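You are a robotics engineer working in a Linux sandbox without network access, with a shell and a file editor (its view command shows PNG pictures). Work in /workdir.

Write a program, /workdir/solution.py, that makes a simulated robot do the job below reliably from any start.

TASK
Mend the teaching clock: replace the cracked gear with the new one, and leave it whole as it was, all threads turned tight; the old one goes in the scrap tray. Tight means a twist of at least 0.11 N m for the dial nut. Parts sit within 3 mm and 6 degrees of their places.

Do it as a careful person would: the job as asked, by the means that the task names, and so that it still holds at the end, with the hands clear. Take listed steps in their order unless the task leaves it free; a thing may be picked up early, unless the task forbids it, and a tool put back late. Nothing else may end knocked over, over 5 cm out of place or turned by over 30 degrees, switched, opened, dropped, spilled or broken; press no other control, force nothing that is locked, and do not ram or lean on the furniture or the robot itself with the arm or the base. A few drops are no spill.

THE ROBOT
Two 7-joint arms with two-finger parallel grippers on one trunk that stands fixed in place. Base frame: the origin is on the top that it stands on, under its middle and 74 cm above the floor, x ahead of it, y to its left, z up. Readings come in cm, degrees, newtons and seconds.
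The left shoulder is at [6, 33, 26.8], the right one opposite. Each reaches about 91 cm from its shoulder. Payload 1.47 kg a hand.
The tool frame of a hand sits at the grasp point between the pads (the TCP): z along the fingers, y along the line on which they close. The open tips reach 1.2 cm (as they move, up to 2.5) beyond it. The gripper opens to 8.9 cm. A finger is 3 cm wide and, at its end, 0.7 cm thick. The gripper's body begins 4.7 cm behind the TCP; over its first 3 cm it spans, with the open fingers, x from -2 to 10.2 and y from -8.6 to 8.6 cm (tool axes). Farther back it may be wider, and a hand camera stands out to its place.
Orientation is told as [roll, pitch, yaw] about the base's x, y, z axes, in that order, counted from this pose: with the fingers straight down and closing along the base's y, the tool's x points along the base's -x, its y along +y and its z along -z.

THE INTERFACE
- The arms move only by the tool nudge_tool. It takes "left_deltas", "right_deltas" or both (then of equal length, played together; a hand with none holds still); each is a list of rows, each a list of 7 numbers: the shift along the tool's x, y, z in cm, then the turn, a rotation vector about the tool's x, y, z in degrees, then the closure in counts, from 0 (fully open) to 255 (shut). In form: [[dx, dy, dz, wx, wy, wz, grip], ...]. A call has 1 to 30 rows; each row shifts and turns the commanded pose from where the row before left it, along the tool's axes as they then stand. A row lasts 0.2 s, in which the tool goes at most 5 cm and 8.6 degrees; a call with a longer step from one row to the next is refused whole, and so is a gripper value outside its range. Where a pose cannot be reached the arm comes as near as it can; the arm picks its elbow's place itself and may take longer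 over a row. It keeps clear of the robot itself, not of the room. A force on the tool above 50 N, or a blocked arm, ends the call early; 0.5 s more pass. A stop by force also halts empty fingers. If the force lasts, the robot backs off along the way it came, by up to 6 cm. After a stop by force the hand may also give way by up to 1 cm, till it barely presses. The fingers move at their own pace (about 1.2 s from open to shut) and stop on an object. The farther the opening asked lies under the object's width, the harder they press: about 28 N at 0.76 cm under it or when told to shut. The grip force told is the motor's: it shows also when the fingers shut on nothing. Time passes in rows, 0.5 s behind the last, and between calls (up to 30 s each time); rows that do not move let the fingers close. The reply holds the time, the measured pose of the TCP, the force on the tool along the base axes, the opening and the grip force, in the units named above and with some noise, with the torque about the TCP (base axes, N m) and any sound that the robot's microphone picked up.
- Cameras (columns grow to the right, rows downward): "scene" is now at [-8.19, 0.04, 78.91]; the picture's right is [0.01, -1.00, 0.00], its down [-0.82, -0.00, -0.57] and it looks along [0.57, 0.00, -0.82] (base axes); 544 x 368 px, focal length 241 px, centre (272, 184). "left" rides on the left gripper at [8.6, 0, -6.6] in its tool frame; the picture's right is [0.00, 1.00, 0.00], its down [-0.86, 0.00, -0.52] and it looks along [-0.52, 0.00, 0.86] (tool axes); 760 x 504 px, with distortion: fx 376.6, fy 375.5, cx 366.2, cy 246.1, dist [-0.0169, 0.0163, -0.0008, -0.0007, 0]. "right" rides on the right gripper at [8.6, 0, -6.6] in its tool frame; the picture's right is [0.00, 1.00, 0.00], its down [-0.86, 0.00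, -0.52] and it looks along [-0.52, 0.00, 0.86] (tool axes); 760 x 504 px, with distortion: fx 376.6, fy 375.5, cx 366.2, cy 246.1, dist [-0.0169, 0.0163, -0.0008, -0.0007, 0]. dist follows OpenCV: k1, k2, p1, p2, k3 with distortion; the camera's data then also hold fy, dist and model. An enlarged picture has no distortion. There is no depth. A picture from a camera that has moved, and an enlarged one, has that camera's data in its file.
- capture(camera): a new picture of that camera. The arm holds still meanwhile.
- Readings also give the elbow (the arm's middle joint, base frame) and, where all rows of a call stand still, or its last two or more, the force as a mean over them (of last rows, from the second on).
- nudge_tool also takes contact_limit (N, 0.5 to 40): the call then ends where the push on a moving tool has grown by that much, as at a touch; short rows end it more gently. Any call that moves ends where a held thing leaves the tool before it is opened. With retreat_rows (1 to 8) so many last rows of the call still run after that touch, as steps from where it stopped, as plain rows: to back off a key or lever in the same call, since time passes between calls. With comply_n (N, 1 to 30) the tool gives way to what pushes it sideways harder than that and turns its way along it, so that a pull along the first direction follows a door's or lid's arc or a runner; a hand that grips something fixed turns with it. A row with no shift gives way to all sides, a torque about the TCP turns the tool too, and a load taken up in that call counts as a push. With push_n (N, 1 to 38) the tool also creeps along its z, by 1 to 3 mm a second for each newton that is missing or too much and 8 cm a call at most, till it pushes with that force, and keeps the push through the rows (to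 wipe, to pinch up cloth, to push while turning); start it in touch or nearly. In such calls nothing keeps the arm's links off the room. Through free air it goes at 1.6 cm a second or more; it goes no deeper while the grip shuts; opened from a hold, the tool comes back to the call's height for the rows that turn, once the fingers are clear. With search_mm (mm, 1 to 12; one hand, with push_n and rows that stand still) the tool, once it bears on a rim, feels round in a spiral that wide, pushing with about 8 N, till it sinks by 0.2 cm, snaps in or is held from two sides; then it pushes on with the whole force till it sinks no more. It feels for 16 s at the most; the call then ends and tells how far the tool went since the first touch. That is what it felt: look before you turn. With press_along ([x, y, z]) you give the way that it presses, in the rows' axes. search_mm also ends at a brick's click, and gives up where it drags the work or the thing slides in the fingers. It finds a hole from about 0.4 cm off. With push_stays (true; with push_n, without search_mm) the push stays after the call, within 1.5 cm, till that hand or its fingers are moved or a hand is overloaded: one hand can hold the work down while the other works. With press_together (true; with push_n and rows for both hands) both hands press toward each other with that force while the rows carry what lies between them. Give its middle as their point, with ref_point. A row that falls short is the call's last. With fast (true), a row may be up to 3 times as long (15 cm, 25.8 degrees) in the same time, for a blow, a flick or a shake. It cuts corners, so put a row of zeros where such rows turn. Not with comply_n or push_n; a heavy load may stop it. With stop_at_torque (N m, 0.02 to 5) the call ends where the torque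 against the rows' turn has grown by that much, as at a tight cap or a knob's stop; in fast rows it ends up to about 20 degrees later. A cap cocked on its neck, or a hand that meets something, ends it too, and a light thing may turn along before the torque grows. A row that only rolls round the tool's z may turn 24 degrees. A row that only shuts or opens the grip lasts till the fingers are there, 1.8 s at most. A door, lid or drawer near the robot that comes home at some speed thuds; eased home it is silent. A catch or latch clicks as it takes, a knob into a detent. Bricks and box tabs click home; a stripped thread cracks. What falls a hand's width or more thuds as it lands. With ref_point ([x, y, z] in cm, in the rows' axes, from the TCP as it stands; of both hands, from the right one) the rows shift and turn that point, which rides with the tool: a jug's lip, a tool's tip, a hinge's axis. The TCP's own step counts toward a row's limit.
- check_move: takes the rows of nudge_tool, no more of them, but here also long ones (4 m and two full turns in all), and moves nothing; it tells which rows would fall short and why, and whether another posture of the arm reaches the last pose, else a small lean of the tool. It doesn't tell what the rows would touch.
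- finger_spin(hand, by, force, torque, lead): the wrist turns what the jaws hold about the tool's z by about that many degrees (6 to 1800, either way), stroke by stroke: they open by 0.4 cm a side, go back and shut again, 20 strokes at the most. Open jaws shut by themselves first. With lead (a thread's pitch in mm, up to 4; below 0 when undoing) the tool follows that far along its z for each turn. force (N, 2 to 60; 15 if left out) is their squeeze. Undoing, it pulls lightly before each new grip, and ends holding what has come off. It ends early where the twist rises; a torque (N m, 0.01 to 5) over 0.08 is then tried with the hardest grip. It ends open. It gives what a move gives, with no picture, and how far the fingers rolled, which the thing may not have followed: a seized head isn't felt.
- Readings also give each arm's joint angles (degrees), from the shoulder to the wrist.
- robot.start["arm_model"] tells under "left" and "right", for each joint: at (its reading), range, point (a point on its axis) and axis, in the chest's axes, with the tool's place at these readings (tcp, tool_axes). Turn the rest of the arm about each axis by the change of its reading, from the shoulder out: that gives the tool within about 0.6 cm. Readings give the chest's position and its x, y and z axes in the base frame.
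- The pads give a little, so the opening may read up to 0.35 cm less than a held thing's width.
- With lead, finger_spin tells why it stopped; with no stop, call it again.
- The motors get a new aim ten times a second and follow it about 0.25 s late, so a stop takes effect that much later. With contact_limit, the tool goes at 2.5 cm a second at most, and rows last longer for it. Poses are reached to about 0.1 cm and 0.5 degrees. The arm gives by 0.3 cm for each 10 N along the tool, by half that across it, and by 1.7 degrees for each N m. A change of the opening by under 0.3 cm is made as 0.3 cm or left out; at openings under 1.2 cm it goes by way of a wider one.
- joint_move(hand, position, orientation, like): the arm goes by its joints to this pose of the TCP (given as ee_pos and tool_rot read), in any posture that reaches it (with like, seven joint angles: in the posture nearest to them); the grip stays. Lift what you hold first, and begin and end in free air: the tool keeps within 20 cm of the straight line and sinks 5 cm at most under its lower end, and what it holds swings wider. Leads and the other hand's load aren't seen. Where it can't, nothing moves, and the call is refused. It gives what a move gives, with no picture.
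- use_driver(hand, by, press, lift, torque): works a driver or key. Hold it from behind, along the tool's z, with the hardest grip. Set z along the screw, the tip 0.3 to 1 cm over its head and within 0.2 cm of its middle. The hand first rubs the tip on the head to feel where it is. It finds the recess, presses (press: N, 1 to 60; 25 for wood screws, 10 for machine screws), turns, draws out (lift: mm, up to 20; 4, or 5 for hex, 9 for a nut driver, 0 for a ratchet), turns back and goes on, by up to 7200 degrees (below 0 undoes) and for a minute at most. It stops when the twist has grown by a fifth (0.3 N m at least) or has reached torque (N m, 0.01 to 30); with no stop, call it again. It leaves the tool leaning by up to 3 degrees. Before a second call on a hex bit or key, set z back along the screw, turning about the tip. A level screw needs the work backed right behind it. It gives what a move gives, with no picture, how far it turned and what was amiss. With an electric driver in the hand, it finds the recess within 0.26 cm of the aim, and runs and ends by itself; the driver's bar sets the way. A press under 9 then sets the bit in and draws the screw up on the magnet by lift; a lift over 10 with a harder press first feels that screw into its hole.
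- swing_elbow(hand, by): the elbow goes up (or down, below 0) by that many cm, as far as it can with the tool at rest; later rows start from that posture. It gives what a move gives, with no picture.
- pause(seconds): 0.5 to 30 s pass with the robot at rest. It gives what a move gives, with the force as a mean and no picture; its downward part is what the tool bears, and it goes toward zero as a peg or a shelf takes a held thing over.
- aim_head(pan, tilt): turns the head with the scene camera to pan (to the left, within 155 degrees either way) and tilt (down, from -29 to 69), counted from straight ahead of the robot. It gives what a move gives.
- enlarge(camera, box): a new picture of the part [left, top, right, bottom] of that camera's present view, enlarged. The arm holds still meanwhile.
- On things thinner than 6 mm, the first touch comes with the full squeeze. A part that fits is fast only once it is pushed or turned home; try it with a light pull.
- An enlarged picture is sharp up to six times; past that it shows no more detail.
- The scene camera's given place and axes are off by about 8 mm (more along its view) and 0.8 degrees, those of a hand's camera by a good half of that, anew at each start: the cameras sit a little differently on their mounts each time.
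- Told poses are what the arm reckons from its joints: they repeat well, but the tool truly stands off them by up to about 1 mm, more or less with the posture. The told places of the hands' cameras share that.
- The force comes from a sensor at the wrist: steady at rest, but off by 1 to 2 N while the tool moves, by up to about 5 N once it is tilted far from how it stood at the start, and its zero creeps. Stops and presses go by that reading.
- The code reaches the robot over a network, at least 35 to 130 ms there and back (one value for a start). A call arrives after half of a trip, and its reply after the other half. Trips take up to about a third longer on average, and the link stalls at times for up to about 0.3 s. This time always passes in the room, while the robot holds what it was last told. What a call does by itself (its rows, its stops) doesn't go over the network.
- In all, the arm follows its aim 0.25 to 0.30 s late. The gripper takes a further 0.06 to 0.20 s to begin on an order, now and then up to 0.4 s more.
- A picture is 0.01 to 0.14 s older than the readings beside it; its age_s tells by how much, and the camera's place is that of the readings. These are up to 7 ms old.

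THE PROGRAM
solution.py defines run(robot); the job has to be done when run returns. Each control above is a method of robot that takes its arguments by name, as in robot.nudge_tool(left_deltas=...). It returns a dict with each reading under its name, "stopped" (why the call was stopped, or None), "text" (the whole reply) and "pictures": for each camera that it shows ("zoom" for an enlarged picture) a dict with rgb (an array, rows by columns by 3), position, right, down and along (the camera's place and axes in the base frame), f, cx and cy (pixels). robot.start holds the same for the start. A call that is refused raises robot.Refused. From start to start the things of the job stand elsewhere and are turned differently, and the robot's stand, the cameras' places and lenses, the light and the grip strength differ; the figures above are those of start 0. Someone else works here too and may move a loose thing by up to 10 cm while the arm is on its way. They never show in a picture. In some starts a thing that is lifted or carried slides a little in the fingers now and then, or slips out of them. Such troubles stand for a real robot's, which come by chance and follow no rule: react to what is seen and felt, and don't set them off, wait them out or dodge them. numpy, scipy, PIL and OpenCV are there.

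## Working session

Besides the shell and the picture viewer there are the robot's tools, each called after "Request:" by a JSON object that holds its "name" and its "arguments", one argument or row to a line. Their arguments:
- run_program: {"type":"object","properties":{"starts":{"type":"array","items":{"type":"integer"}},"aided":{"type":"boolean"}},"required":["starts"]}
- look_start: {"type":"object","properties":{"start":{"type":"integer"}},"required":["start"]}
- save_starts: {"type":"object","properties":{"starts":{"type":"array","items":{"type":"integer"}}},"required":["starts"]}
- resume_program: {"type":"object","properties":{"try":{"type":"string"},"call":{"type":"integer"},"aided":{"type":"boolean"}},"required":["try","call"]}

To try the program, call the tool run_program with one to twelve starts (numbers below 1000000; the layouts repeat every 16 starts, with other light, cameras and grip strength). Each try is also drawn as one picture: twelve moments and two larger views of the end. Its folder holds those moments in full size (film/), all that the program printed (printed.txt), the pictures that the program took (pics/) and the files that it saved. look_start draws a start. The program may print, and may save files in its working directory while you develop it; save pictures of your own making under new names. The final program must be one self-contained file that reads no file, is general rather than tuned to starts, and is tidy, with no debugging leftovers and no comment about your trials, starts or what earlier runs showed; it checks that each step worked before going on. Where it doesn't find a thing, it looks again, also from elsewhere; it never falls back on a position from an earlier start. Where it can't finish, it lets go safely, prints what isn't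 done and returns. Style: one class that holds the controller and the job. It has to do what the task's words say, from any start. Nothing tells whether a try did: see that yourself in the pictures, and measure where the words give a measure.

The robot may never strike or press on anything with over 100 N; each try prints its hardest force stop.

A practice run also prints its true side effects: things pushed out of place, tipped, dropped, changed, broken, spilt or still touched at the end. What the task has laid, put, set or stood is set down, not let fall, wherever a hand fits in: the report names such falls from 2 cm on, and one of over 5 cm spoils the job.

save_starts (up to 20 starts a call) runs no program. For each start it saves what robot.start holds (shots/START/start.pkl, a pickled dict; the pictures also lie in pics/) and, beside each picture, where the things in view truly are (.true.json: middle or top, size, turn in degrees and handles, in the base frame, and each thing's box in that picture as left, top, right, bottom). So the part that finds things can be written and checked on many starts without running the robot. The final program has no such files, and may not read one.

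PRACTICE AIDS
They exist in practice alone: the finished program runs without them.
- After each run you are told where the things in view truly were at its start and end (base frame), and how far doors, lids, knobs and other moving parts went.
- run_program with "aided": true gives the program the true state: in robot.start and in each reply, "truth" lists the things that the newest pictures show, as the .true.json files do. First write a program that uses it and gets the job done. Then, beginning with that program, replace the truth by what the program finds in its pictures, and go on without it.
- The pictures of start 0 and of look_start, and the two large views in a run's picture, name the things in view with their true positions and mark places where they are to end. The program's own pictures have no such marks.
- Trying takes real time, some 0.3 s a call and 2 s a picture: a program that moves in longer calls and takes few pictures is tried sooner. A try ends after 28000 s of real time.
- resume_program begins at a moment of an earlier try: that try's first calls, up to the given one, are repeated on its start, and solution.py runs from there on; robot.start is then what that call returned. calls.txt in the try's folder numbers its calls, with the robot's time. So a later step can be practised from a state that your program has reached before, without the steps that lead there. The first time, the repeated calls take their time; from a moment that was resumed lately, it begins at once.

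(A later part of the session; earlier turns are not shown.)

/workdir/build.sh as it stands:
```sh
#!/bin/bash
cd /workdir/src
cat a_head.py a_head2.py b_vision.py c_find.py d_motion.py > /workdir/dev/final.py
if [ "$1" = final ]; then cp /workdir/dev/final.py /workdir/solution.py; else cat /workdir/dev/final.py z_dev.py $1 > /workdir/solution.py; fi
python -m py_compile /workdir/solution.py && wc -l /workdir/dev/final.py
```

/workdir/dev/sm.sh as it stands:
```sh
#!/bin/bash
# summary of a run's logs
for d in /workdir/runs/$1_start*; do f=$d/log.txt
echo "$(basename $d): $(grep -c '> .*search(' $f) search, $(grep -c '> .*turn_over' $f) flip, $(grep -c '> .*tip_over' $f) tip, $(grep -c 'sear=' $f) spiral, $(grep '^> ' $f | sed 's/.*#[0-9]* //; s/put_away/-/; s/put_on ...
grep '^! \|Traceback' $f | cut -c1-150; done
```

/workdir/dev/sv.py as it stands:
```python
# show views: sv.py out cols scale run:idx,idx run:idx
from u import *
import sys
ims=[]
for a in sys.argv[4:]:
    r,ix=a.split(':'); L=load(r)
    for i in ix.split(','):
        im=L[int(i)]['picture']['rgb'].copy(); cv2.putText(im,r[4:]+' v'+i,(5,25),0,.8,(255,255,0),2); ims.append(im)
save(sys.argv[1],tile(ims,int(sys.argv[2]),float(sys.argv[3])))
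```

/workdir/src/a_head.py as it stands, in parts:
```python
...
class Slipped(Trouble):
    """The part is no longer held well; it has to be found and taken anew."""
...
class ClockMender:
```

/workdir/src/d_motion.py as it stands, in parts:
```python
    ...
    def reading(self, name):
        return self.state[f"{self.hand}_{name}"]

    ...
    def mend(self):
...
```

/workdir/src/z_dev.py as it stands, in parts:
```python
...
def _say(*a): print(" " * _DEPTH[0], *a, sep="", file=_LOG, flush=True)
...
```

Request:
{"name": "run_program", "arguments": {
  "starts": [25,27],
  "aided": true
}}

```text
start 25: the program ran to its end; ended at 29 s after 23 calls; force stops 0; side effects: none; picture: runs/018_start25/film.png
truly, at the start (base frame, cm): teaching clock dial middle [54.3, 2.6, 4.5], turned 46.0 degrees; hour hand middle [55.8, 2.5, 4.9], turned -6.0 degrees; minute hand middle [57.5, 5.1, 6.3], turned 38.0 degrees; dial nut middle [54.3, 2.6, 7.8], turned 46.0 degrees; cracked gear middle [57.3, -0.3, 3.9], turned 46.0 degrees; scrap tray top [31.8, -9.0, 1.2], turned 46.0 degrees; scrap tray middle [31.8, -9.0, 1.9], turned 46.0 degrees; clock lesson board middle [54.3, 2.6, 0.9], turned 46.0 degrees
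truly, at the end (base frame, cm): teaching clock dial middle [54.3, 2.6, 4.5], turned 46.0 degrees; hour hand middle [55.8, 2.5, 4.9], turned -6.0 degrees; minute hand middle [57.5, 5.1, 6.3], turned 38.0 degrees; dial nut middle [54.3, 2.6, 7.8], turned 46.0 degrees; cracked gear middle [57.3, -0.3, 3.9], turned 46.0 degrees; scrap tray top [31.8, -9.0, 1.2], turned 46.0 degrees
start {'name': 'hour hand', 'centre': [55.8, 2.5, 4.9], 'size': [9.5, 6.7, 2.1], 'yaw': -6.0, 'tilt': 0, 'foot_top_z': [3.8, 5.9]}
start {'name': 'minute hand', 'centre': [57.5, 5.1, 6.3], 'size': [10.3, 2.2, 1.1], 'yaw': 38.0, 'tilt': 3, 'foot_top_z': [5.5, 7.2]}
aside {'name': 'hour hand', 'centre': [55.8, 2.5, 4.9], 'size': [9.5, 6.7, 2.1], 'yaw': -6.0, 'tilt': 0, 'foot_top_z': [3.8, 5.9]}
aside {'name': 'minute hand', 'centre': [57.5, 5.1, 6.3], 'size': [10.3, 2.2, 1.1], 'yaw': 38.0, 'tilt': 3, 'foot_top_z': [5.5, 7.2]}
left {'name': 'hour hand', 'centre': [55.8, 2.5, 4.9], 'size': [9.5, 6.7, 2.1], 'yaw': -6.0, 'tilt': 0, 'foot_top_z': [3.8, 5.9]}
left {'name': 'minute hand', 'centre': [57.5, 5.1, 6.3], 'size': [10.3, 2.2, 1.1], 'yaw': 38.0, 'tilt': 3, 'foot_top_z': [5.5, 7.2]}
left {'name': 'hour hand', 'centre': [55.8, 2.5, 4.9], 'size': [9.5, 6.7, 2.1], 'yaw': -6.0, 'tilt': 0, 'foot_top_z': [3.8, 5.9]}
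left {'name': 'minute hand', 'centre': [57.5, 5.1, 6.3], 'size': [10.3, 2.2, 1.1], 'yaw': 38.0, 'tilt': 3, 'foot_top_z': [5.5, 7.2]}
left {'name': 'hour hand', 'centre': [55.8, 2.5, 4.9], 'size': [9.5, 6.7, 2.1], 'yaw': -6.0, 'tilt': 0, 'foot_top_z': [3.8, 5.9]}
left {'name': 'minute hand', 'centre': [57.5, 5.1, 6.3], 'size': [10.3, 2.2, 1.1], 'yaw': 38.0, 'tilt': 3, 'foot_top_z': [5.5, 7.2]}
right {'name': 'hour hand', 'centre': [55.8, 2.5, 4.9], 'size': [9.5, 6.7, 2.1], 'yaw': -6.0, 'tilt': 0, 'foot_top_z': [3.8, 5.9]}
right {'name': 'minute hand', 'centre': [57.5, 5.1, 6.3], 'size': [10.3, 2.2, 1.1], 'yaw': 38.0, 'tilt': 3, 'foot_top_z': [5.5, 7.2]}
right {'name': 'hour hand', 'centre': [55.8, 2.5, 4.9], 'size': [9.5, 6.7, 2.1], 'yaw': -6.0, 'tilt': 0, 'foot_top_z': [3.8, 5.9]}
right {'name': 'minute hand', 'centre': [57.5, 5.1, 6.3], 'size': [10.3, 2.2, 1.1], 'yaw': 38.0, 'tilt': 3, 'foot_top_z': [5.5, 7.2]}
right {'name': 'hour hand', 'centre': [55.8, 2.5, 4.9], 'size': [9.5, 6.7, 2.1], 'yaw': -6.0, 'tilt': 0, 'foot_top_z': [3.8, 5.9]}
right {'name': 'minute hand', 'centre': [57.5, 5.1, 6.3], 'size': [10.3, 2.2, 1.1], 'yaw': 38.0, 'tilt': 3, 'foot_top_z': [5.5, 7.2]}

start 27: the program ran to its end; ended at 28 s after 23 calls; force stops 0; side effects: none; picture: runs/018_start27/film.png
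truly, at the start (base frame, cm): teaching clock dial middle [46.0, -5.5, 4.5], turned 40.0 degrees; scrap tray top [22.4, -14.8, 1.2], turned 40.0 degrees; leaflet middle [43.8, -10.8, 10.0], turned 45.0 degrees; clock lesson board middle [45.9, -5.5, 0.9], turned 40.0 degrees; scrap tray middle [22.4, -14.8, 1.9], turned 40.0 degrees
truly, at the end (base frame, cm): teaching clock dial middle [46.0, -5.5, 4.5], turned 40.0 degrees; new gear middle [64.6, 1.1, 1.9], turned 40.0 degrees; scrap tray top [22.4, -14.8, 1.2], turned 40.0 degrees
start {'name': 'leaflet', 'centre': [43.8, -10.8, 10.0], 'size': [42.0, 19.3, 26.5], 'yaw': 45.0, 'tilt': 91, 'foot_top_z': [-0.5, 20.6]}
left {'name': 'new gear', 'centre': [64.6, 1.1, 1.9], 'size': [6.2, 6.2, 2.1], 'yaw': 40.0, 'tilt': 0, 'foot_top_z': [0.8, 2.9]}
left {'name': 'new gear', 'centre': [64.6, 1.1, 1.9], 'size': [6.2, 6.2, 2.1], 'yaw': 40.0, 'tilt': 0, 'foot_top_z': [0.8, 2.9]}
right {'name': 'new gear', 'centre': [64.6, 1.1, 1.9], 'size': [6.2, 6.2, 2.1], 'yaw': 40.0, 'tilt': 0, 'foot_top_z': [0.8, 2.9]}
right {'name': 'leaflet', 'centre': [43.8, -10.8, 10.0], 'size': [42.0, 19.3, 26.5], 'yaw': 45.0, 'tilt': 91, 'foot_top_z': [-0.5, 20.6]}
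right {'name': 'new gear', 'centre': [64.6, 1.1, 1.9], 'size': [6.2, 6.2, 2.1], 'yaw': 40.0, 'tilt': 0, 'foot_top_z': [0.8, 2.9]}
right {'name': 'leaflet', 'centre': [43.8, -10.8, 10.0], 'size': [42.0, 19.3, 26.5], 'yaw': 45.0, 'tilt': 91, 'foot_top_z': [-0.5, 20.6]}
right {'name': 'new gear', 'centre': [64.6, 1.1, 1.9], 'size': [6.2, 6.2, 2.1], 'yaw': 40.0, 'tilt': 0, 'foot_top_z': [0.8, 2.9]}
right {'name': 'leaflet', 'centre': [43.8, -10.8, 10.0], 'size': [42.0, 19.3, 26.5], 'yaw': 45.0, 'tilt': 91, 'foot_top_z': [-0.5, 20.6]}
```

```bash
cd /workdir/dev; export OMP_NUM_THREADS=1; python sv.py a.png 4 0.62 018_start25:0,1,2,3,4,5,6,7 018_start27:0,1,2,3,4,5,6,7
```

```text
(no output)
```

View /workdir/pics/a.png

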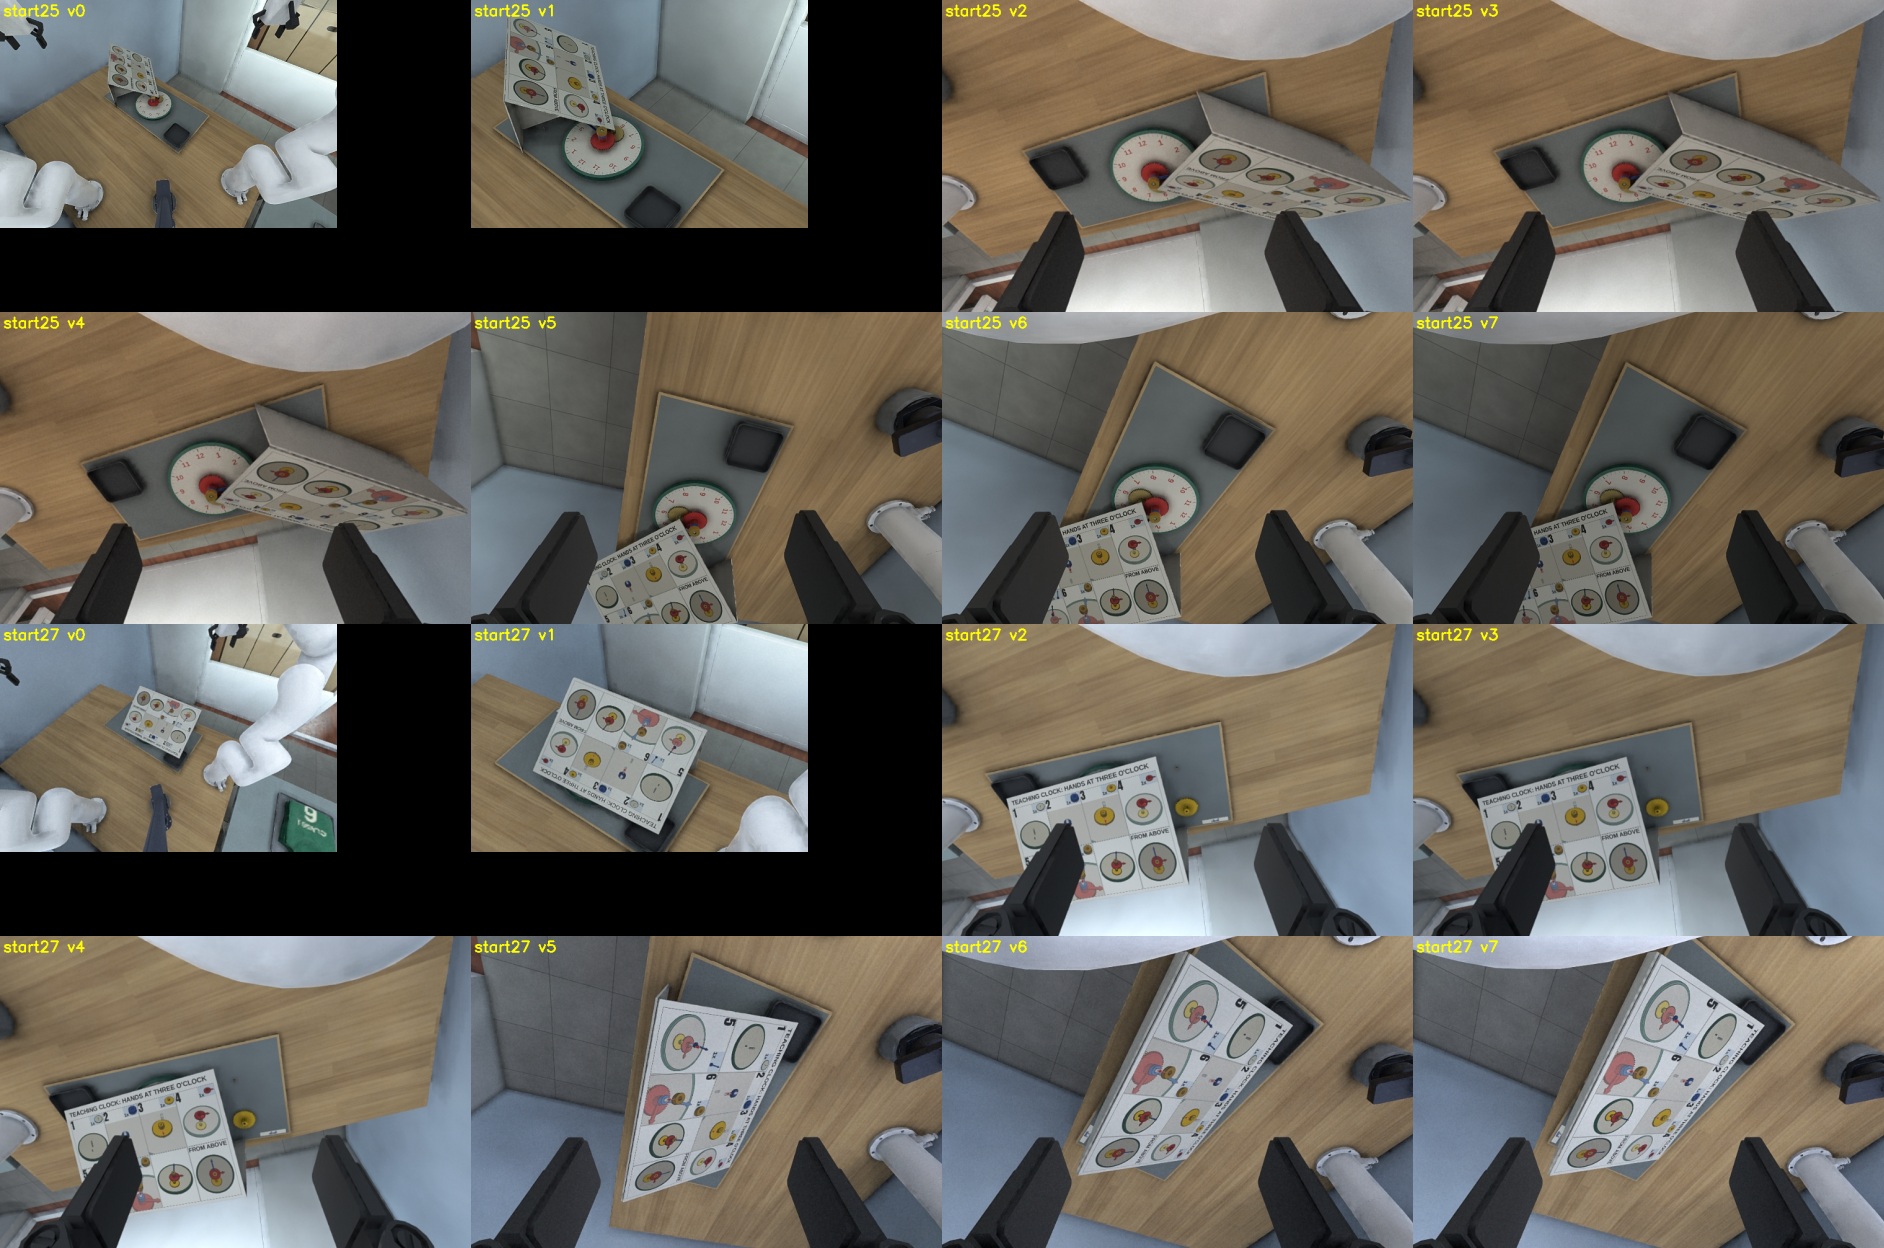

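```bash
cd /workdir/dev; cat > xdrop.py <<'E'
# dev: let go of parts at random moments after lift-off, to exercise the recovery
def dev_main(robot):
    rng = np.random.default_rng(int(abs(np.sum(robot.start["left_ee_pos"]) + np.sum(robot.start["right_ee_pos"])) * 1000))
    chosen = set(rng.choice(8, 3, replace=False).tolist()); _say("DROPS ", chosen)
    st = dict(n=0, left=None, seen=set())
    lift, call = ClockMender.lift, ClockMender.call
    def lift2(m):
        key = (m.held, m.held in m.stack)
        st["left"] = None
        if key not in st["seen"]:
            st["seen"].add(key)
            if st["n"] in chosen: st["left"] = int(rng.integers(4, 14))
            st["n"] += 1
        return lift(m)
    def call2(m, control, **k):
        key = m.hand + "_deltas"
        if st["left"] is not None and control == "nudge_tool" and m.held:
            rows = k[key]
            if st["left"] < len(rows):
                rows = rows[:st["left"] + 3]
                g = int(np.interp(m.reading("opening") + 0.6, [0, 1.2, 2.28, 3.29, 5.4, 8.88], [255, 220, 190, 160, 100, 0]))
                for row in rows[max(st["left"] - 2, 0):]: row[6] = g
                k[key] = rows + [[0] * 6 + [g]] * 2; st["left"] = None; m.grip[m.hand] = g
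                call(m, control, **k); _say("DROPPED ", m.held)
                raise Slipped("dev drop")
            st["left"] -= len(rows)
        elif control == "capture": st["left"] = None
        return call(m, control, **k)
    ClockMender.lift, ClockMender.call = lift2, call2
    ClockMender(robot).mend()
E
cd ..; ./build.sh /workdir/dev/xdrop.py
```

```text
1403 /workdir/dev/final.py
```

Request:
{"name": "run_program", "arguments": {
  "starts": [48,49,50,51,52,53,54,55,56,60,62,63],
  "aided": true
}}

```text
start 48: the program ran to its end; ended at 225 s after 132 calls; force stops 0; side effects: none; picture: runs/019_start48/film.png
truly, at the start (base frame, cm): teaching clock dial middle [46.6, -6.0, 4.5], turned 41.0 degrees; new gear middle [65.2, 0.8, 1.9], turned 41.0 degrees; hour hand middle [47.7, -5.1, 4.9], turned 41.0 degrees; minute hand middle [43.9, -2.9, 6.3], turned 131.0 degrees; dial nut middle [46.6, -6.0, 7.8], turned 41.0 degrees; cracked gear middle [49.3, -9.2, 3.9], turned 41.0 degrees; scrap tray top [23.2, -15.6, 1.2], turned 41.0 degrees; leaflet middle [21.7, 22.1, 13.3], turned 51.0 degrees; clock lesson board middle [46.6, -6.0, 0.9], turned 41.0 degrees; scrap tray middle [23.2, -15.6, 1.9], turned 41.0 degrees
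truly, at the end (base frame, cm): teaching clock dial middle [46.6, -6.0, 4.5], turned 41.0 degrees; new gear middle [65.2, 0.8, 1.9], turned 41.0 degrees; hour hand middle [47.7, -5.1, 4.9], turned 41.0 degrees; minute hand middle [43.9, -3.0, 6.2], turned 131.0 degrees; dial nut middle [46.6, -6.0, 8.5], turned -138.0 degrees; cracked gear middle [49.3, -9.2, 3.9], turned 41.0 degrees; scrap tray top [23.2, -15.6, 1.2], turned 41.0 degrees; clock lesson board middle [46.6, -6.0, 0.9], turned 41.0 degrees; scrap tray middle [23.2, -15.6, 1.9], turned 41.0 degrees; leaflet middle [21.7, 22.1, 13.3], turned 51.0 degrees
Not finished: the dial nut is nowhere to be seen. Not mounted rightly: new gear, dial nut. The cracked gear is not in the tray.

start 49: the program ran to its end; ended at 541 s after 358 calls; force stops 0; side effects: none; picture: runs/019_start49/film.png
truly, at the start (base frame, cm): teaching clock dial middle [49.4, -5.8, 4.5], turned 91.0 degrees; new gear middle [56.0, 12.8, 1.9], turned 91.0 degrees; hour hand middle [49.3, -4.3, 4.9], turned 91.0 degrees; minute hand middle [45.3, -5.9, 6.3], turned -179.0 degrees; dial nut middle [49.4, -5.8, 7.8], turned 91.0 degrees; cracked gear middle [53.6, -5.7, 3.9], turned 91.0 degrees; scrap tray top [41.8, -29.9, 1.2], turned 91.0 degrees; scrap tray middle [41.8, -29.9, 1.9], turned 91.0 degrees; leaflet middle [20.8, 0.8, 13.3], turned 91.0 degrees; clock lesson board middle [49.4, -5.8, 0.9], turned 91.0 degrees
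truly, at the end (base frame, cm): teaching clock dial middle [49.4, -5.8, 4.5], turned 91.0 degrees; new gear middle [53.6, -5.7, 3.9], turned 175.0 degrees; hour hand middle [49.4, -4.4, 4.9], turned 90.0 degrees; minute hand middle [45.3, -5.8, 6.3], turned -180.0 degrees; dial nut middle [49.4, -5.8, 7.8], turned 10.0 degrees; cracked gear middle [41.8, -29.6, 2.3], turned 93.0 degrees; scrap tray top [41.8, -29.9, 1.2], turned 91.0 degrees; clock lesson board middle [49.4, -5.8, 0.9], turned 91.0 degrees; leaflet middle [20.8, 0.8, 13.3], turned 91.0 degrees; scrap tray middle [41.8, -29.9, 1.9], turned 91.0 degrees
The clock is mended; the nut took 0.45 N m.

start 50: the program ran to its end; ended at 240 s after 136 calls; force stops 0; side effects: none; picture: runs/019_start50/film.png
truly, at the start (base frame, cm): teaching clock dial middle [51.1, -21.6, 4.5], turned -1.0 degrees; new gear middle [69.5, -28.9, 1.9], turned -1.0 degrees; hour hand middle [52.5, -21.7, 4.9], turned -1.0 degrees; minute hand middle [51.2, -17.6, 6.3], turned 89.0 degrees; dial nut middle [51.1, -21.6, 7.8], turned -1.0 degrees; cracked gear middle [51.0, -25.8, 3.9], turned -1.0 degrees; scrap tray top [27.2, -13.3, 1.2], turned -1.0 degrees; leaflet middle [34.2, 11.7, 13.3], turned -8.0 degrees; scrap tray middle [27.2, -13.3, 1.9], turned -1.0 degrees; clock lesson board middle [51.1, -21.6, 0.9], turned -1.0 degrees
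truly, at the end (base frame, cm): teaching clock dial middle [51.1, -21.6, 4.5], turned -1.0 degrees; new gear middle [69.5, -28.9, 1.9], turned -1.0 degrees; hour hand middle [52.5, -21.6, 4.9], turned -1.0 degrees; minute hand middle [51.2, -17.6, 6.2], turned 89.0 degrees; dial nut middle [51.1, -21.6, 8.5], turned 157.0 degrees; cracked gear middle [51.0, -25.8, 3.9], turned -1.0 degrees; scrap tray top [27.2, -13.3, 1.2], turned -1.0 degrees; clock lesson board middle [51.1, -21.6, 0.9], turned -1.0 degrees; scrap tray middle [27.2, -13.3, 1.9], turned -1.0 degrees; leaflet middle [34.2, 11.7, 13.3], turned -8.0 degrees
Not finished: the dial nut is nowhere to be seen. Not mounted rightly: new gear, dial nut. The cracked gear is not in the tray.

start 51: the program ran to its end; ended at 323 s after 210 calls; force stops 0; side effects: none; picture: runs/019_start51/film.png
truly, at the start (base frame, cm): teaching clock dial middle [40.2, 2.2, 4.5], turned 137.0 degrees; new gear middle [31.4, 20.0, 1.9], turned 137.0 degrees; hour hand middle [39.1, 3.2, 4.9], turned 137.0 degrees; minute hand middle [37.4, -0.7, 6.3], turned -133.0 degrees; dial nut middle [40.2, 2.2, 7.8], turned 137.0 degrees; cracked gear middle [43.1, 5.3, 3.9], turned 137.0 degrees; scrap tray top [52.3, -20.0, 1.2], turned 137.0 degrees; clock lesson board middle [40.2, 2.2, 0.9], turned 137.0 degrees; scrap tray middle [52.3, -20.0, 1.9], turned 137.0 degrees
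truly, at the end (base frame, cm): teaching clock dial middle [40.2, 2.2, 4.5], turned 137.0 degrees; new gear middle [31.4, 20.0, 1.9], turned 137.0 degrees; hour hand middle [39.2, 3.3, 4.9], turned 132.0 degrees; minute hand middle [34.8, -0.4, 3.6], turned -97.0 degrees; dial nut middle [53.1, -7.5, 1.4], turned -66.0 degrees; cracked gear middle [43.0, 5.3, 3.9], turned 137.0 degrees; scrap tray top [52.3, -20.0, 1.2], turned 137.0 degrees; clock lesson board middle [40.2, 2.2, 0.9], turned 137.0 degrees; scrap tray middle [52.3, -20.0, 1.9], turned 137.0 degrees
Not finished: the minute hand could not be approached. Not mounted rightly: new gear, minute hand, dial nut. The cracked gear is not in the tray.

start 52: the program ran to its end; ended at 508 s after 345 calls; force stops 0; side effects: none; picture: runs/019_start52/film.png
truly, at the start (base frame, cm): teaching clock dial middle [51.9, -20.4, 4.5], turned 4.0 degrees; new gear middle [70.8, -26.1, 1.9], turned 4.0 degrees; hour hand middle [53.3, -20.3, 4.9], turned 4.0 degrees; minute hand middle [51.6, -16.3, 6.3], turned 94.0 degrees; dial nut middle [51.9, -20.4, 7.8], turned 4.0 degrees; cracked gear middle [52.2, -24.6, 3.9], turned 4.0 degrees; scrap tray top [27.4, -14.0, 1.2], turned 4.0 degrees; leaflet middle [37.6, 9.7, 13.3], turned -3.0 degrees; clock lesson board middle [51.9, -20.4, 0.9], turned 4.0 degrees; scrap tray middle [27.4, -14.0, 1.9], turned 4.0 degrees
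truly, at the end (base frame, cm): teaching clock dial middle [51.9, -20.4, 4.5], turned 4.0 degrees; new gear middle [52.1, -24.6, 3.9], turned 0.0 degrees; hour hand middle [53.3, -20.3, 4.9], turned 4.0 degrees; minute hand middle [51.7, -16.3, 6.3], turned 92.0 degrees; dial nut middle [51.9, -20.4, 7.8], turned -133.0 degrees; cracked gear middle [27.3, -14.1, 2.3], turned 6.0 degrees; scrap tray top [27.4, -14.0, 1.2], turned 4.0 degrees; clock lesson board middle [51.9, -20.4, 0.9], turned 4.0 degrees; scrap tray middle [27.4, -14.0, 1.9], turned 4.0 degrees; leaflet middle [37.6, 9.7, 13.3], turned -3.0 degrees
The clock is mended; the nut took 0.20 N m.

start 53: the program ran to its end; ended at 643 s after 437 calls; force stops 0; side effects: none; picture: runs/019_start53/film.png
truly, at the start (base frame, cm): teaching clock dial middle [58.8, -21.2, 4.5], turned 6.0 degrees; new gear middle [78.0, -26.1, 1.9], turned 6.0 degrees; hour hand middle [60.3, -21.1, 4.9], turned 6.0 degrees; minute hand middle [58.4, -17.2, 6.3], turned 96.0 degrees; dial nut middle [58.8, -21.2, 7.8], turned 6.0 degrees; cracked gear middle [59.3, -25.4, 3.9], turned 6.0 degrees; scrap tray top [34.1, -16.0, 1.2], turned 6.0 degrees; leaflet middle [37.8, 13.3, 13.3], turned -11.0 degrees; scrap tray middle [34.1, -16.0, 1.9], turned 6.0 degrees; clock lesson board middle [58.8, -21.2, 0.9], turned 6.0 degrees
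truly, at the end (base frame, cm): teaching clock dial middle [59.3, -21.0, 4.5], turned 6.0 degrees; new gear middle [59.8, -25.2, 3.9], turned 7.0 degrees; hour hand middle [60.8, -20.8, 4.9], turned 8.0 degrees; minute hand middle [59.0, -17.0, 6.3], turned 94.0 degrees; dial nut middle [59.3, -21.0, 7.8], turned 14.0 degrees; cracked gear middle [34.2, -16.1, 2.3], turned 0.0 degrees; scrap tray top [34.1, -16.0, 1.2], turned 6.0 degrees; clock lesson board middle [58.9, -21.2, 0.9], turned 6.0 degrees; scrap tray middle [34.1, -16.0, 1.9], turned 6.0 degrees; leaflet middle [37.8, 13.3, 13.3], turned -11.0 degrees
The clock is mended; the nut took 0.20 N m.

start 54: the program ran to its end; ended at 480 s after 331 calls; force stops 0; side effects: none; picture: runs/019_start54/film.png
truly, at the start (base frame, cm): teaching clock dial middle [42.2, -10.2, 4.5], turned 44.0 degrees; new gear middle [60.4, -2.3, 1.9], turned 44.0 degrees; hour hand middle [43.3, -9.2, 4.9], turned 44.0 degrees; minute hand middle [39.4, -7.3, 6.3], turned 134.0 degrees; dial nut middle [42.2, -10.2, 7.8], turned 44.0 degrees; cracked gear middle [45.2, -13.2, 3.9], turned 44.0 degrees; scrap tray top [19.5, -21.2, 1.2], turned 44.0 degrees; leaflet middle [22.7, 19.6, 13.3], turned 62.0 degrees; clock lesson board middle [42.2, -10.2, 0.9], turned 44.0 degrees
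truly, at the end (base frame, cm): teaching clock dial middle [42.2, -10.3, 4.5], turned 44.0 degrees; new gear middle [45.2, -13.3, 3.9], turned 34.0 degrees; hour hand middle [43.3, -9.3, 4.9], turned 45.0 degrees; minute hand middle [39.5, -7.3, 6.3], turned 133.0 degrees; dial nut middle [42.2, -10.3, 7.8], turned -117.0 degrees; cracked gear middle [19.9, -20.8, 2.3], turned 45.0 degrees; scrap tray top [19.5, -21.3, 1.2], turned 44.0 degrees; clock lesson board middle [42.3, -10.2, 0.9], turned 44.0 degrees; scrap tray middle [19.5, -21.3, 1.9], turned 44.0 degrees; leaflet middle [22.7, 19.6, 13.3], turned 62.0 degrees
The clock is mended; the nut took 0.27 N m.

start 55: the program ran to its end; ended at 208 s after 137 calls; force stops 0; side effects: none; picture: runs/019_start55/film.png
truly, at the start (base frame, cm): teaching clock dial middle [49.1, -20.0, 4.5], turned 7.0 degrees; new gear middle [68.3, -24.9, 1.9], turned 7.0 degrees; hour hand middle [50.6, -19.9, 4.9], turned 7.0 degrees; minute hand middle [48.7, -16.0, 6.3], turned 97.0 degrees; dial nut middle [49.1, -20.0, 7.8], turned 7.0 degrees; cracked gear middle [49.6, -24.2, 3.9], turned 7.0 degrees; scrap tray top [24.4, -14.8, 1.2], turned 7.0 degrees; clock lesson board middle [49.1, -20.0, 0.9], turned 7.0 degrees; leaflet middle [35.2, 15.7, 13.3], turned -11.0 degrees; scrap tray middle [24.4, -14.8, 1.9], turned 7.0 degrees
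truly, at the end (base frame, cm): teaching clock dial middle [49.1, -20.0, 4.5], turned 7.0 degrees; new gear middle [68.3, -24.9, 1.9], turned 7.0 degrees; hour hand middle [50.5, -19.8, 4.9], turned 6.0 degrees; minute hand middle [50.8, -15.4, 4.8], turned 101.0 degrees; dial nut middle [35.8, -29.4, 1.4], turned 160.0 degrees; cracked gear middle [49.6, -24.1, 3.9], turned 7.0 degrees; scrap tray top [24.4, -14.8, 1.2], turned 7.0 degrees; clock lesson board middle [49.2, -20.0, 0.9], turned 7.0 degrees; scrap tray middle [24.4, -14.8, 1.9], turned 7.0 degrees; leaflet middle [35.2, 15.7, 13.3], turned -11.0 degrees
Not finished: the minute hand could not be gripped. Not mounted rightly: new gear, minute hand, dial nut. The cracked gear is not in the tray.

start 56: the program ran to its end; ended at 526 s after 357 calls; force stops 0; side effects: none; picture: runs/019_start56/film.png
truly, at the start (base frame, cm): teaching clock dial middle [44.9, 2.2, 4.5], turned 49.0 degrees; new gear middle [62.2, 11.7, 1.9], turned 49.0 degrees; hour hand middle [45.8, 3.3, 4.9], turned 49.0 degrees; minute hand middle [41.8, 4.8, 6.3], turned 139.0 degrees; dial nut middle [44.9, 2.2, 7.8], turned 49.0 degrees; cracked gear middle [48.1, -0.6, 3.9], turned 49.0 degrees; scrap tray top [23.2, -10.9, 1.2], turned 49.0 degrees; leaflet middle [28.5, 30.5, 13.3], turned 46.0 degrees; clock lesson board middle [44.9, 2.2, 0.9], turned 49.0 degrees
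truly, at the end (base frame, cm): teaching clock dial middle [44.8, 2.1, 4.5], turned 49.0 degrees; new gear middle [48.0, -0.6, 3.9], turned -27.0 degrees; hour hand middle [45.7, 3.2, 4.9], turned 50.0 degrees; minute hand middle [41.7, 4.7, 6.3], turned 141.0 degrees; dial nut middle [44.8, 2.1, 7.8], turned -9.0 degrees; cracked gear middle [23.7, -10.9, 2.3], turned 51.0 degrees; scrap tray top [23.2, -10.9, 1.2], turned 49.0 degrees; clock lesson board middle [44.9, 2.1, 0.9], turned 49.0 degrees; scrap tray middle [23.2, -10.9, 1.9], turned 49.0 degrees; leaflet middle [28.5, 30.5, 13.3], turned 46.0 degrees
The clock is mended; the nut took 0.22 N m.

start 60: the program ran to its end; ended at 235 s after 144 calls; force stops 0; side effects: none; picture: runs/019_start60/film.png
truly, at the start (base frame, cm): teaching clock dial middle [36.9, 2.8, 4.5], turned 135.0 degrees; new gear middle [28.9, 20.9, 1.9], turned 135.0 degrees; hour hand middle [35.9, 3.8, 4.9], turned 135.0 degrees; minute hand middle [34.0, 0.0, 6.3], turned -135.0 degrees; dial nut middle [36.9, 2.8, 7.8], turned 135.0 degrees; cracked gear middle [39.9, 5.8, 3.9], turned 135.0 degrees; scrap tray top [48.1, -19.9, 1.2], turned 135.0 degrees; leaflet middle [21.6, -24.4, 13.3], turned 136.0 degrees; scrap tray middle [48.1, -19.9, 1.9], turned 135.0 degrees; clock lesson board middle [36.9, 2.8, 0.9], turned 135.0 degrees
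truly, at the end (base frame, cm): teaching clock dial middle [36.9, 2.8, 4.5], turned 135.0 degrees; new gear middle [28.9, 20.9, 1.9], turned 135.0 degrees; hour hand middle [35.9, 3.8, 4.9], turned 135.0 degrees; minute hand middle [34.2, -0.2, 7.1], turned -132.0 degrees; dial nut middle [53.0, 1.2, 1.4], turned -56.0 degrees; cracked gear middle [39.9, 5.8, 3.9], turned 135.0 degrees; scrap tray top [48.1, -19.9, 1.2], turned 135.0 degrees; clock lesson board middle [36.9, 2.8, 0.9], turned 135.0 degrees; leaflet middle [21.6, -24.4, 13.3], turned 136.0 degrees
Not finished: the minute hand is nowhere to be seen. Not mounted rightly: new gear, minute hand, dial nut. The cracked gear is not in the tray.

start 62: the program ran to its end; ended at 193 s after 131 calls; force stops 0; side effects: none; picture: runs/019_start62/film.png
truly, at the start (base frame, cm): teaching clock dial middle [55.1, 5.6, 4.5], turned 50.0 degrees; new gear middle [72.5, 15.2, 1.9], turned 50.0 degrees; hour hand middle [56.1, 6.7, 4.9], turned 50.0 degrees; minute hand middle [52.0, 8.2, 6.3], turned 140.0 degrees; dial nut middle [55.1, 5.6, 7.8], turned 50.0 degrees; cracked gear middle [58.3, 2.9, 3.9], turned 50.0 degrees; scrap tray top [33.5, -7.5, 1.2], turned 50.0 degrees; leaflet middle [21.6, 20.9, 13.3], turned 54.0 degrees; clock lesson board middle [55.1, 5.6, 0.9], turned 50.0 degrees; scrap tray middle [33.5, -7.5, 1.9], turned 50.0 degrees
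truly, at the end (base frame, cm): teaching clock dial middle [55.1, 5.6, 4.5], turned 50.0 degrees; new gear middle [72.5, 15.2, 1.9], turned 50.0 degrees; hour hand middle [56.1, 6.7, 4.9], turned 49.0 degrees; minute hand middle [55.5, 13.5, 3.3], turned 158.0 degrees; dial nut middle [47.4, -8.5, 1.4], turned -166.0 degrees; cracked gear middle [58.3, 2.9, 3.9], turned 50.0 degrees; scrap tray top [33.5, -7.5, 1.2], turned 50.0 degrees; clock lesson board middle [55.1, 5.6, 0.9], turned 50.0 degrees; leaflet middle [21.6, 20.9, 13.3], turned 54.0 degrees; scrap tray middle [33.5, -7.5, 1.9], turned 50.0 degrees
Not finished: the minute hand could not be gripped. Not mounted rightly: new gear, minute hand, dial nut. The cracked gear is not in the tray.

start 63: the program ran to its end; ended at 399 s after 288 calls; force stops 0; side effects: none; picture: runs/019_start63/film.png
truly, at the start (base frame, cm): teaching clock dial middle [55.6, 6.0, 4.5], turned 48.0 degrees; new gear middle [73.1, 15.2, 1.9], turned 48.0 degrees; hour hand middle [56.5, 7.1, 4.9], turned 48.0 degrees; minute hand middle [52.5, 8.7, 6.3], turned 138.0 degrees; dial nut middle [55.6, 6.0, 7.8], turned 48.0 degrees; cracked gear middle [58.7, 3.3, 3.9], turned 48.0 degrees; scrap tray top [33.6, -6.6, 1.2], turned 48.0 degrees; leaflet middle [20.6, 24.7, 13.3], turned 46.0 degrees; clock lesson board middle [55.6, 6.0, 0.9], turned 48.0 degrees; scrap tray middle [33.6, -6.6, 1.9], turned 48.0 degrees
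truly, at the end (base frame, cm): teaching clock dial middle [55.6, 6.0, 4.5], turned 48.0 degrees; new gear middle [58.7, 3.2, 3.9], turned 40.0 degrees; hour hand middle [56.5, 7.1, 4.9], turned 49.0 degrees; minute hand middle [62.3, 18.5, 1.3], turned 147.0 degrees; dial nut middle [46.5, -7.4, 1.4], turned -179.0 degrees; cracked gear middle [33.5, -6.4, 2.3], turned 50.0 degrees; scrap tray top [33.6, -6.6, 1.2], turned 48.0 degrees; clock lesson board middle [55.6, 6.0, 0.9], turned 48.0 degrees; leaflet middle [20.6, 24.7, 13.3], turned 46.0 degrees; scrap tray middle [33.6, -6.6, 1.9], turned 48.0 degrees
Not finished: the minute hand could not be gripped. Not mounted rightly: minute hand, dial nut. The cracked gear is in the tray.
```

```bash
cd /workdir/dev; ./sm.sh 019 | grep -v "dev drop"; cat > lg.sh <<'E'
#!/bin/bash
# steps (no calls) of a log from a pattern on:  lg.sh 019_start48 DROPPED [lines]
grep -v "^ *\. #\|follow_dial\|dev drop" /workdir/runs/$1/log.txt | awk "/$2/,0" | sed 's/,(0.[0-9.,]*))/)/; s/((v[^=]*v))) / /' | cut -c1-170 | head -${3:-40}
E
chmod +x lg.sh; for s in 48 51 55; do echo == $s; ./lg.sh 019_start$s DROPPED 36; done
```

```text
019_start48: 1 search, 0 flip, 0 tip, 0 spiral, -nut note_loss -nut withdraw   wall 899
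! put_away Slipped('a part slipped out of the fingers')
! put_away Trouble('the dial nut is nowhere to be seen')
019_start49: 3 search, 0 flip, 0 tip, 1 spiral, -nut -minute -hour -cracked note_loss -cracked +new note_loss +new +hour note_loss +hour +minute +nut withdraw  twist 0.450  wall 2516
019_start50: 1 search, 0 flip, 0 tip, 0 spiral, -nut note_loss -nut withdraw   wall 947
! put_away Trouble('the dial nut is nowhere to be seen')
019_start51: 7 search, 0 flip, 7 tip, 0 spiral, -nut -minute note_loss -minute withdraw   wall 1330
! put_away Trouble('the minute hand could not be approached')
019_start52: 3 search, 0 flip, 0 tip, 0 spiral, -nut note_loss -nut -minute -hour -cracked note_loss -cracked +new +hour note_loss +hour +minute +nut withdraw  twist 0.200  wall 2236
019_start53: 3 search, 1 flip, 0 tip, 3 spiral, -nut -minute -hour note_loss -hour note_loss -hour note_block -cracked +new +hour +hour +minute +nut note_loss +nut withdraw  twist 0.200  wall 3040
! put_away Blocked('the arm was stopped: stopped in row 1 (right hand): the arm was blocked (hand on something outside); the commanded pose is now the
019_start54: 2 search, 0 flip, 0 tip, 0 spiral, -nut -minute -hour -cracked +new note_loss +new +hour note_loss +hour +minute +nut withdraw  twist 0.270  wall 2254
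! put_on Slipped('a part slipped out of the fingers')
019_start55: 1 search, 0 flip, 0 tip, 0 spiral, -nut -minute note_loss -minute withdraw   wall 1006
! put_away Trouble('the minute hand could not be gripped')
019_start56: 3 search, 0 flip, 0 tip, 1 spiral, -nut -minute -hour note_loss -hour -cracked note_loss -cracked +new note_loss +new +hour +minute +nut withdraw  twist 0.220  wall 2394
019_start60: 1 search, 0 flip, 0 tip, 0 spiral, -nut -minute note_loss -minute withdraw   wall 981
! put_away Trouble('the minute hand is nowhere to be seen')
019_start62: 1 search, 0 flip, 0 tip, 0 spiral, -nut -minute note_loss -minute withdraw   wall 908
! put_away Trouble('the minute hand could not be gripped')
019_start63: 3 search, 0 flip, 0 tip, 1 spiral, -nut note_loss -nut -minute -hour note_loss -hour -cracked +new +hour +minute note_loss +minute withdraw   wall 1586
! put_on Trouble('the minute hand could not be gripped')
== 48
== 51
  DROPPED minute hand
> t=139 #87 note_loss()
> t=140 #88 put_away(minute hand)
 = free_place(minute hand) <16.32 0.54 0.80|0.0 0.0 90.0>
 > t=140 #88 approach(minute hand,<16.32 0.54 0.80|0.0 0.0 90.0>)
  > t=140 #88 search(minute hand)
   = any_pose(minute hand, (<4.98 2.59 4.04|-93.0 4.4 125.8>,0.89)
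  = search <4.98 2.59 4.04|-93.0 4.4 125.8>
  > t=152 #99 tip_over(minute hand)
  > t=166 #105 search(minute hand)
   = any_pose(minute hand, (<4.99 2.60 4.03|-94.3 4.5 125.8>,0.91)
  = search <4.99 2.60 4.03|-94.3 4.5 125.8>
  > t=178 #116 tip_over(minute hand)
  > t=192 #122 search(minute hand)
   = any_pose(minute hand, (<4.98 2.59 4.03|-94.1 4.5 125.9>,0.88)
  = search <4.98 2.59 4.03|-94.1 4.5 125.9>
  > t=204 #133 tip_over(minute hand)
  > t=217 #139 search(minute hand)
   = any_pose(minute hand, (<4.98 2.59 4.06|-93.3 4.5 125.8>,0.89)
  = search <4.98 2.59 4.06|-93.3 4.5 125.8>
  > t=230 #150 tip_over(minute hand)
  > t=243 #156 search(minute hand)
   = any_pose(minute hand, (<4.97 2.61 3.99|-94.7 4.4 125.8>,0.88)
  = search <4.97 2.61 3.99|-94.7 4.4 125.8>
  > t=255 #167 tip_over(minute hand)
  > t=268 #173 search(minute hand)
   = any_pose(minute hand, (<4.99 2.59 4.05|-94.2 4.4 125.9>,0.90)
  = search <4.99 2.59 4.05|-94.2 4.4 125.9>
  > t=281 #184 tip_over(minute hand)
  > t=294 #190 search(minute hand)
   = any_pose(minute hand, (<4.98 2.59 4.03|-92.8 4.2 125.7>,0.90)
  = search <4.98 2.59 4.03|-92.8 4.2 125.7>
  > t=306 #201 tip_over(minute hand)
 ! approach Trouble('the minute hand could not be approached')
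! put_away Trouble('the minute hand could not be approached')
> t=319 #207 withdraw()
== 55
  DROPPED minute hand
> t=145 #87 note_loss()
> t=146 #88 put_away(minute hand)
 = free_place(minute hand) <16.50 0.80 0.80|0.0 0.0 90.0>
 > t=146 #88 approach(minute hand,<16.50 0.80 0.80|0.0 0.0 90.0>)
  > t=146 #88 search(minute hand)
   = any_pose(minute hand, (<2.49 0.41 5.54|-2.7 17.6 94.5>,0.93)
  = search <2.49 0.41 5.54|-2.7 17.6 94.5>
  = look_for(minute hand,v22,<2.49 0.41 5.54|-2.7 17.6 94.5>) (<2.50 0.35 5.50|-1.5 18.0 94.2>,0.93)
 = approach hold[0.  0.  2.8][180.   0.   0.]
 > t=185 #110 close_on(minute hand,hold[0.  0.  2.8][180.   0.   0.])
 = close_on False
 > t=189 #114 approach(minute hand,<16.50 0.80 0.80|0.0 0.0 90.0>)
  = look_for(minute hand,v23,<2.50 0.35 5.50|-1.5 18.0 94.2>) (<2.51 0.35 5.48|-1.8 17.7 94.2>,0.93)
 = approach hold[0.  0.  2.8][180.   0.   0.]
 > t=190 #117 close_on(minute hand,hold[0.  0.  2.8][180.   0.   0.])
 = close_on False
 > t=194 #121 approach(minute hand,<16.50 0.80 0.80|0.0 0.0 90.0>)
  = look_for(minute hand,v24,<2.51 0.35 5.48|-1.8 17.7 94.2>) (<2.46 0.33 5.47|-0.6 17.9 94.0>,0.95)
 = approach hold[0.  0.  2.8][180.   0.   0.]
 > t=196 #124 close_on(minute hand,hold[0.  0.  2.8][180.   0.   0.])
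 = close_on False
 > t=200 #128 approach(minute hand,<16.50 0.80 0.80|0.0 0.0 90.0>)
  = look_for(minute hand,v25,<2.46 0.33 5.47|-0.6 17.9 94.0>) (<2.46 0.32 5.45|-0.5 18.0 94.0>,0.93)
 = approach hold[0.  0.  2.8][180.   0.   0.]
 > t=202 #131 close_on(minute hand,hold[0.  0.  2.8][180.   0.   0.])
 = close_on False
! put_away Trouble('the minute hand could not be gripped')
> t=205 #134 withdraw()
wall 1006
```

```bash
cd /workdir/dev; export OMP_NUM_THREADS=1; ./lg.sh 019_start48 "put_away.dial" 60 | tail -22; ./lg.sh 019_start50 DROPPED 14; ./lg.sh 019_start60 DROPPED 14;  ./lg.sh 019_start62 DROPPED 12; ./lg.sh 019_start63 "DROPPED minute" 14; python sv.py a.png 4 0.62 019_start48:8,9 019_start50:9,11 019_start51:12,14 019_start55:17,22 019_start60:12,14 019_start62:12,14
```

```text
  = nut_is_free() False
  = nut_is_free() False
  = nut_is_free() False
  = nut_is_free() False
  = nut_is_free() False
  = nut_is_free() False
  = nut_is_free() False
  = nut_is_free() True
  > t=115 #66 lift()
  ! lift Slipped('a part slipped out of the fingers')
 ! unscrew Slipped('a part slipped out of the fingers')
! put_away Slipped('a part slipped out of the fingers')
> t=117 #68 note_loss()
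> t=119 #69 put_away(dial nut)
 = free_place(dial nut) <-12.85 -10.22 0.80|0.0 0.0 0.0>
 > t=119 #69 approach(dial nut,<-12.85 -10.22 0.80|0.0 0.0 0.0>)
  > t=119 #69 search(dial nut)
  ! search Trouble('the dial nut is nowhere to be seen')
 ! approach Trouble('the dial nut is nowhere to be seen')
! put_away Trouble('the dial nut is nowhere to be seen')
> t=221 #129 withdraw()
wall 899
   DROPPED dial nut
> t=117 #67 note_loss()
> t=118 #68 put_away(dial nut)
 = free_place(dial nut) <16.12 1.61 0.80|0.0 0.0 0.0>
 > t=118 #68 approach(dial nut,<16.12 1.61 0.80|0.0 0.0 0.0>)
  > t=118 #68 search(dial nut)
  ! search Trouble('the dial nut is nowhere to be seen')
 ! approach Trouble('the dial nut is nowhere to be seen')
! put_away Trouble('the dial nut is nowhere to be seen')
> t=236 #133 withdraw()
wall 947
  DROPPED minute hand
> t=142 #85 note_loss()
> t=143 #86 put_away(minute hand)
 = free_place(minute hand) <-15.71 -4.99 0.80|0.0 0.0 90.0>
 > t=143 #86 approach(minute hand,<-15.71 -4.99 0.80|0.0 0.0 90.0>)
  > t=143 #86 search(minute hand)
  ! search Trouble('the minute hand is nowhere to be seen')
 ! approach Trouble('the minute hand is nowhere to be seen')
! put_away Trouble('the minute hand is nowhere to be seen')
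> t=231 #141 withdraw()
wall 981
  DROPPED minute hand
> t=143 #87 note_loss()
> t=145 #88 put_away(minute hand)
 = free_place(minute hand) <16.32 1.58 0.80|0.0 0.0 90.0>
 > t=145 #88 approach(minute hand,<16.32 1.58 0.80|0.0 0.0 90.0>)
  > t=145 #88 search(minute hand)
   = any_pose(minute hand, (<7.61 1.01 2.80|0.0 0.0 108.8>,0.88)
  = search <7.61 1.01 2.80|0.0 0.0 108.8>
  = look_for(minute hand,v18,<7.61 1.01 2.80|0.0 0.0 108.8>) (<7.56 1.01 2.80|1.1 0.3 108.6>,0.86)
 = approach hold[0.  0.  2.8][180.   0. 180.]
 > t=164 #102 close_on(minute hand,hold[0.  0.  2.8][180.   0. 180.])
 = close_on False
  DROPPED minute hand
> t=342 #241 note_loss()
> t=343 #242 put_on(minute hand)
 > t=343 #242 approach(minute hand,<0.00 0.00 5.98|0.0 0.0 90.0>)
  > t=343 #242 search(minute hand)
   = any_pose(minute hand, (<14.32 -0.73 0.80|0.0 0.0 98.1>,0.93)
  = search <14.32 -0.73 0.80|0.0 0.0 98.1>
  = look_for(minute hand,v60,<14.32 -0.73 0.80|0.0 0.0 98.1>) (<14.31 -0.71 0.81|-0.3 1.7 98.4>,0.94)
 = approach hold[0.  0.  2.8][180.   0. -15.]
 > t=366 #257 close_on(minute hand,hold[0.  0.  2.8][180.   0. -15.])
 = close_on False
 > t=371 #262 approach(minute hand,<0.00 0.00 5.98|0.0 0.0 90.0>)
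  = look_for(minute hand,v61,<14.31 -0.71 0.81|-0.3 1.7 98.4>) (<14.32 -0.72 0.81|0.0 2.1 98.5>,0.93)
 = approach hold[0.  0.  2.8][180.   0. -15.]
```

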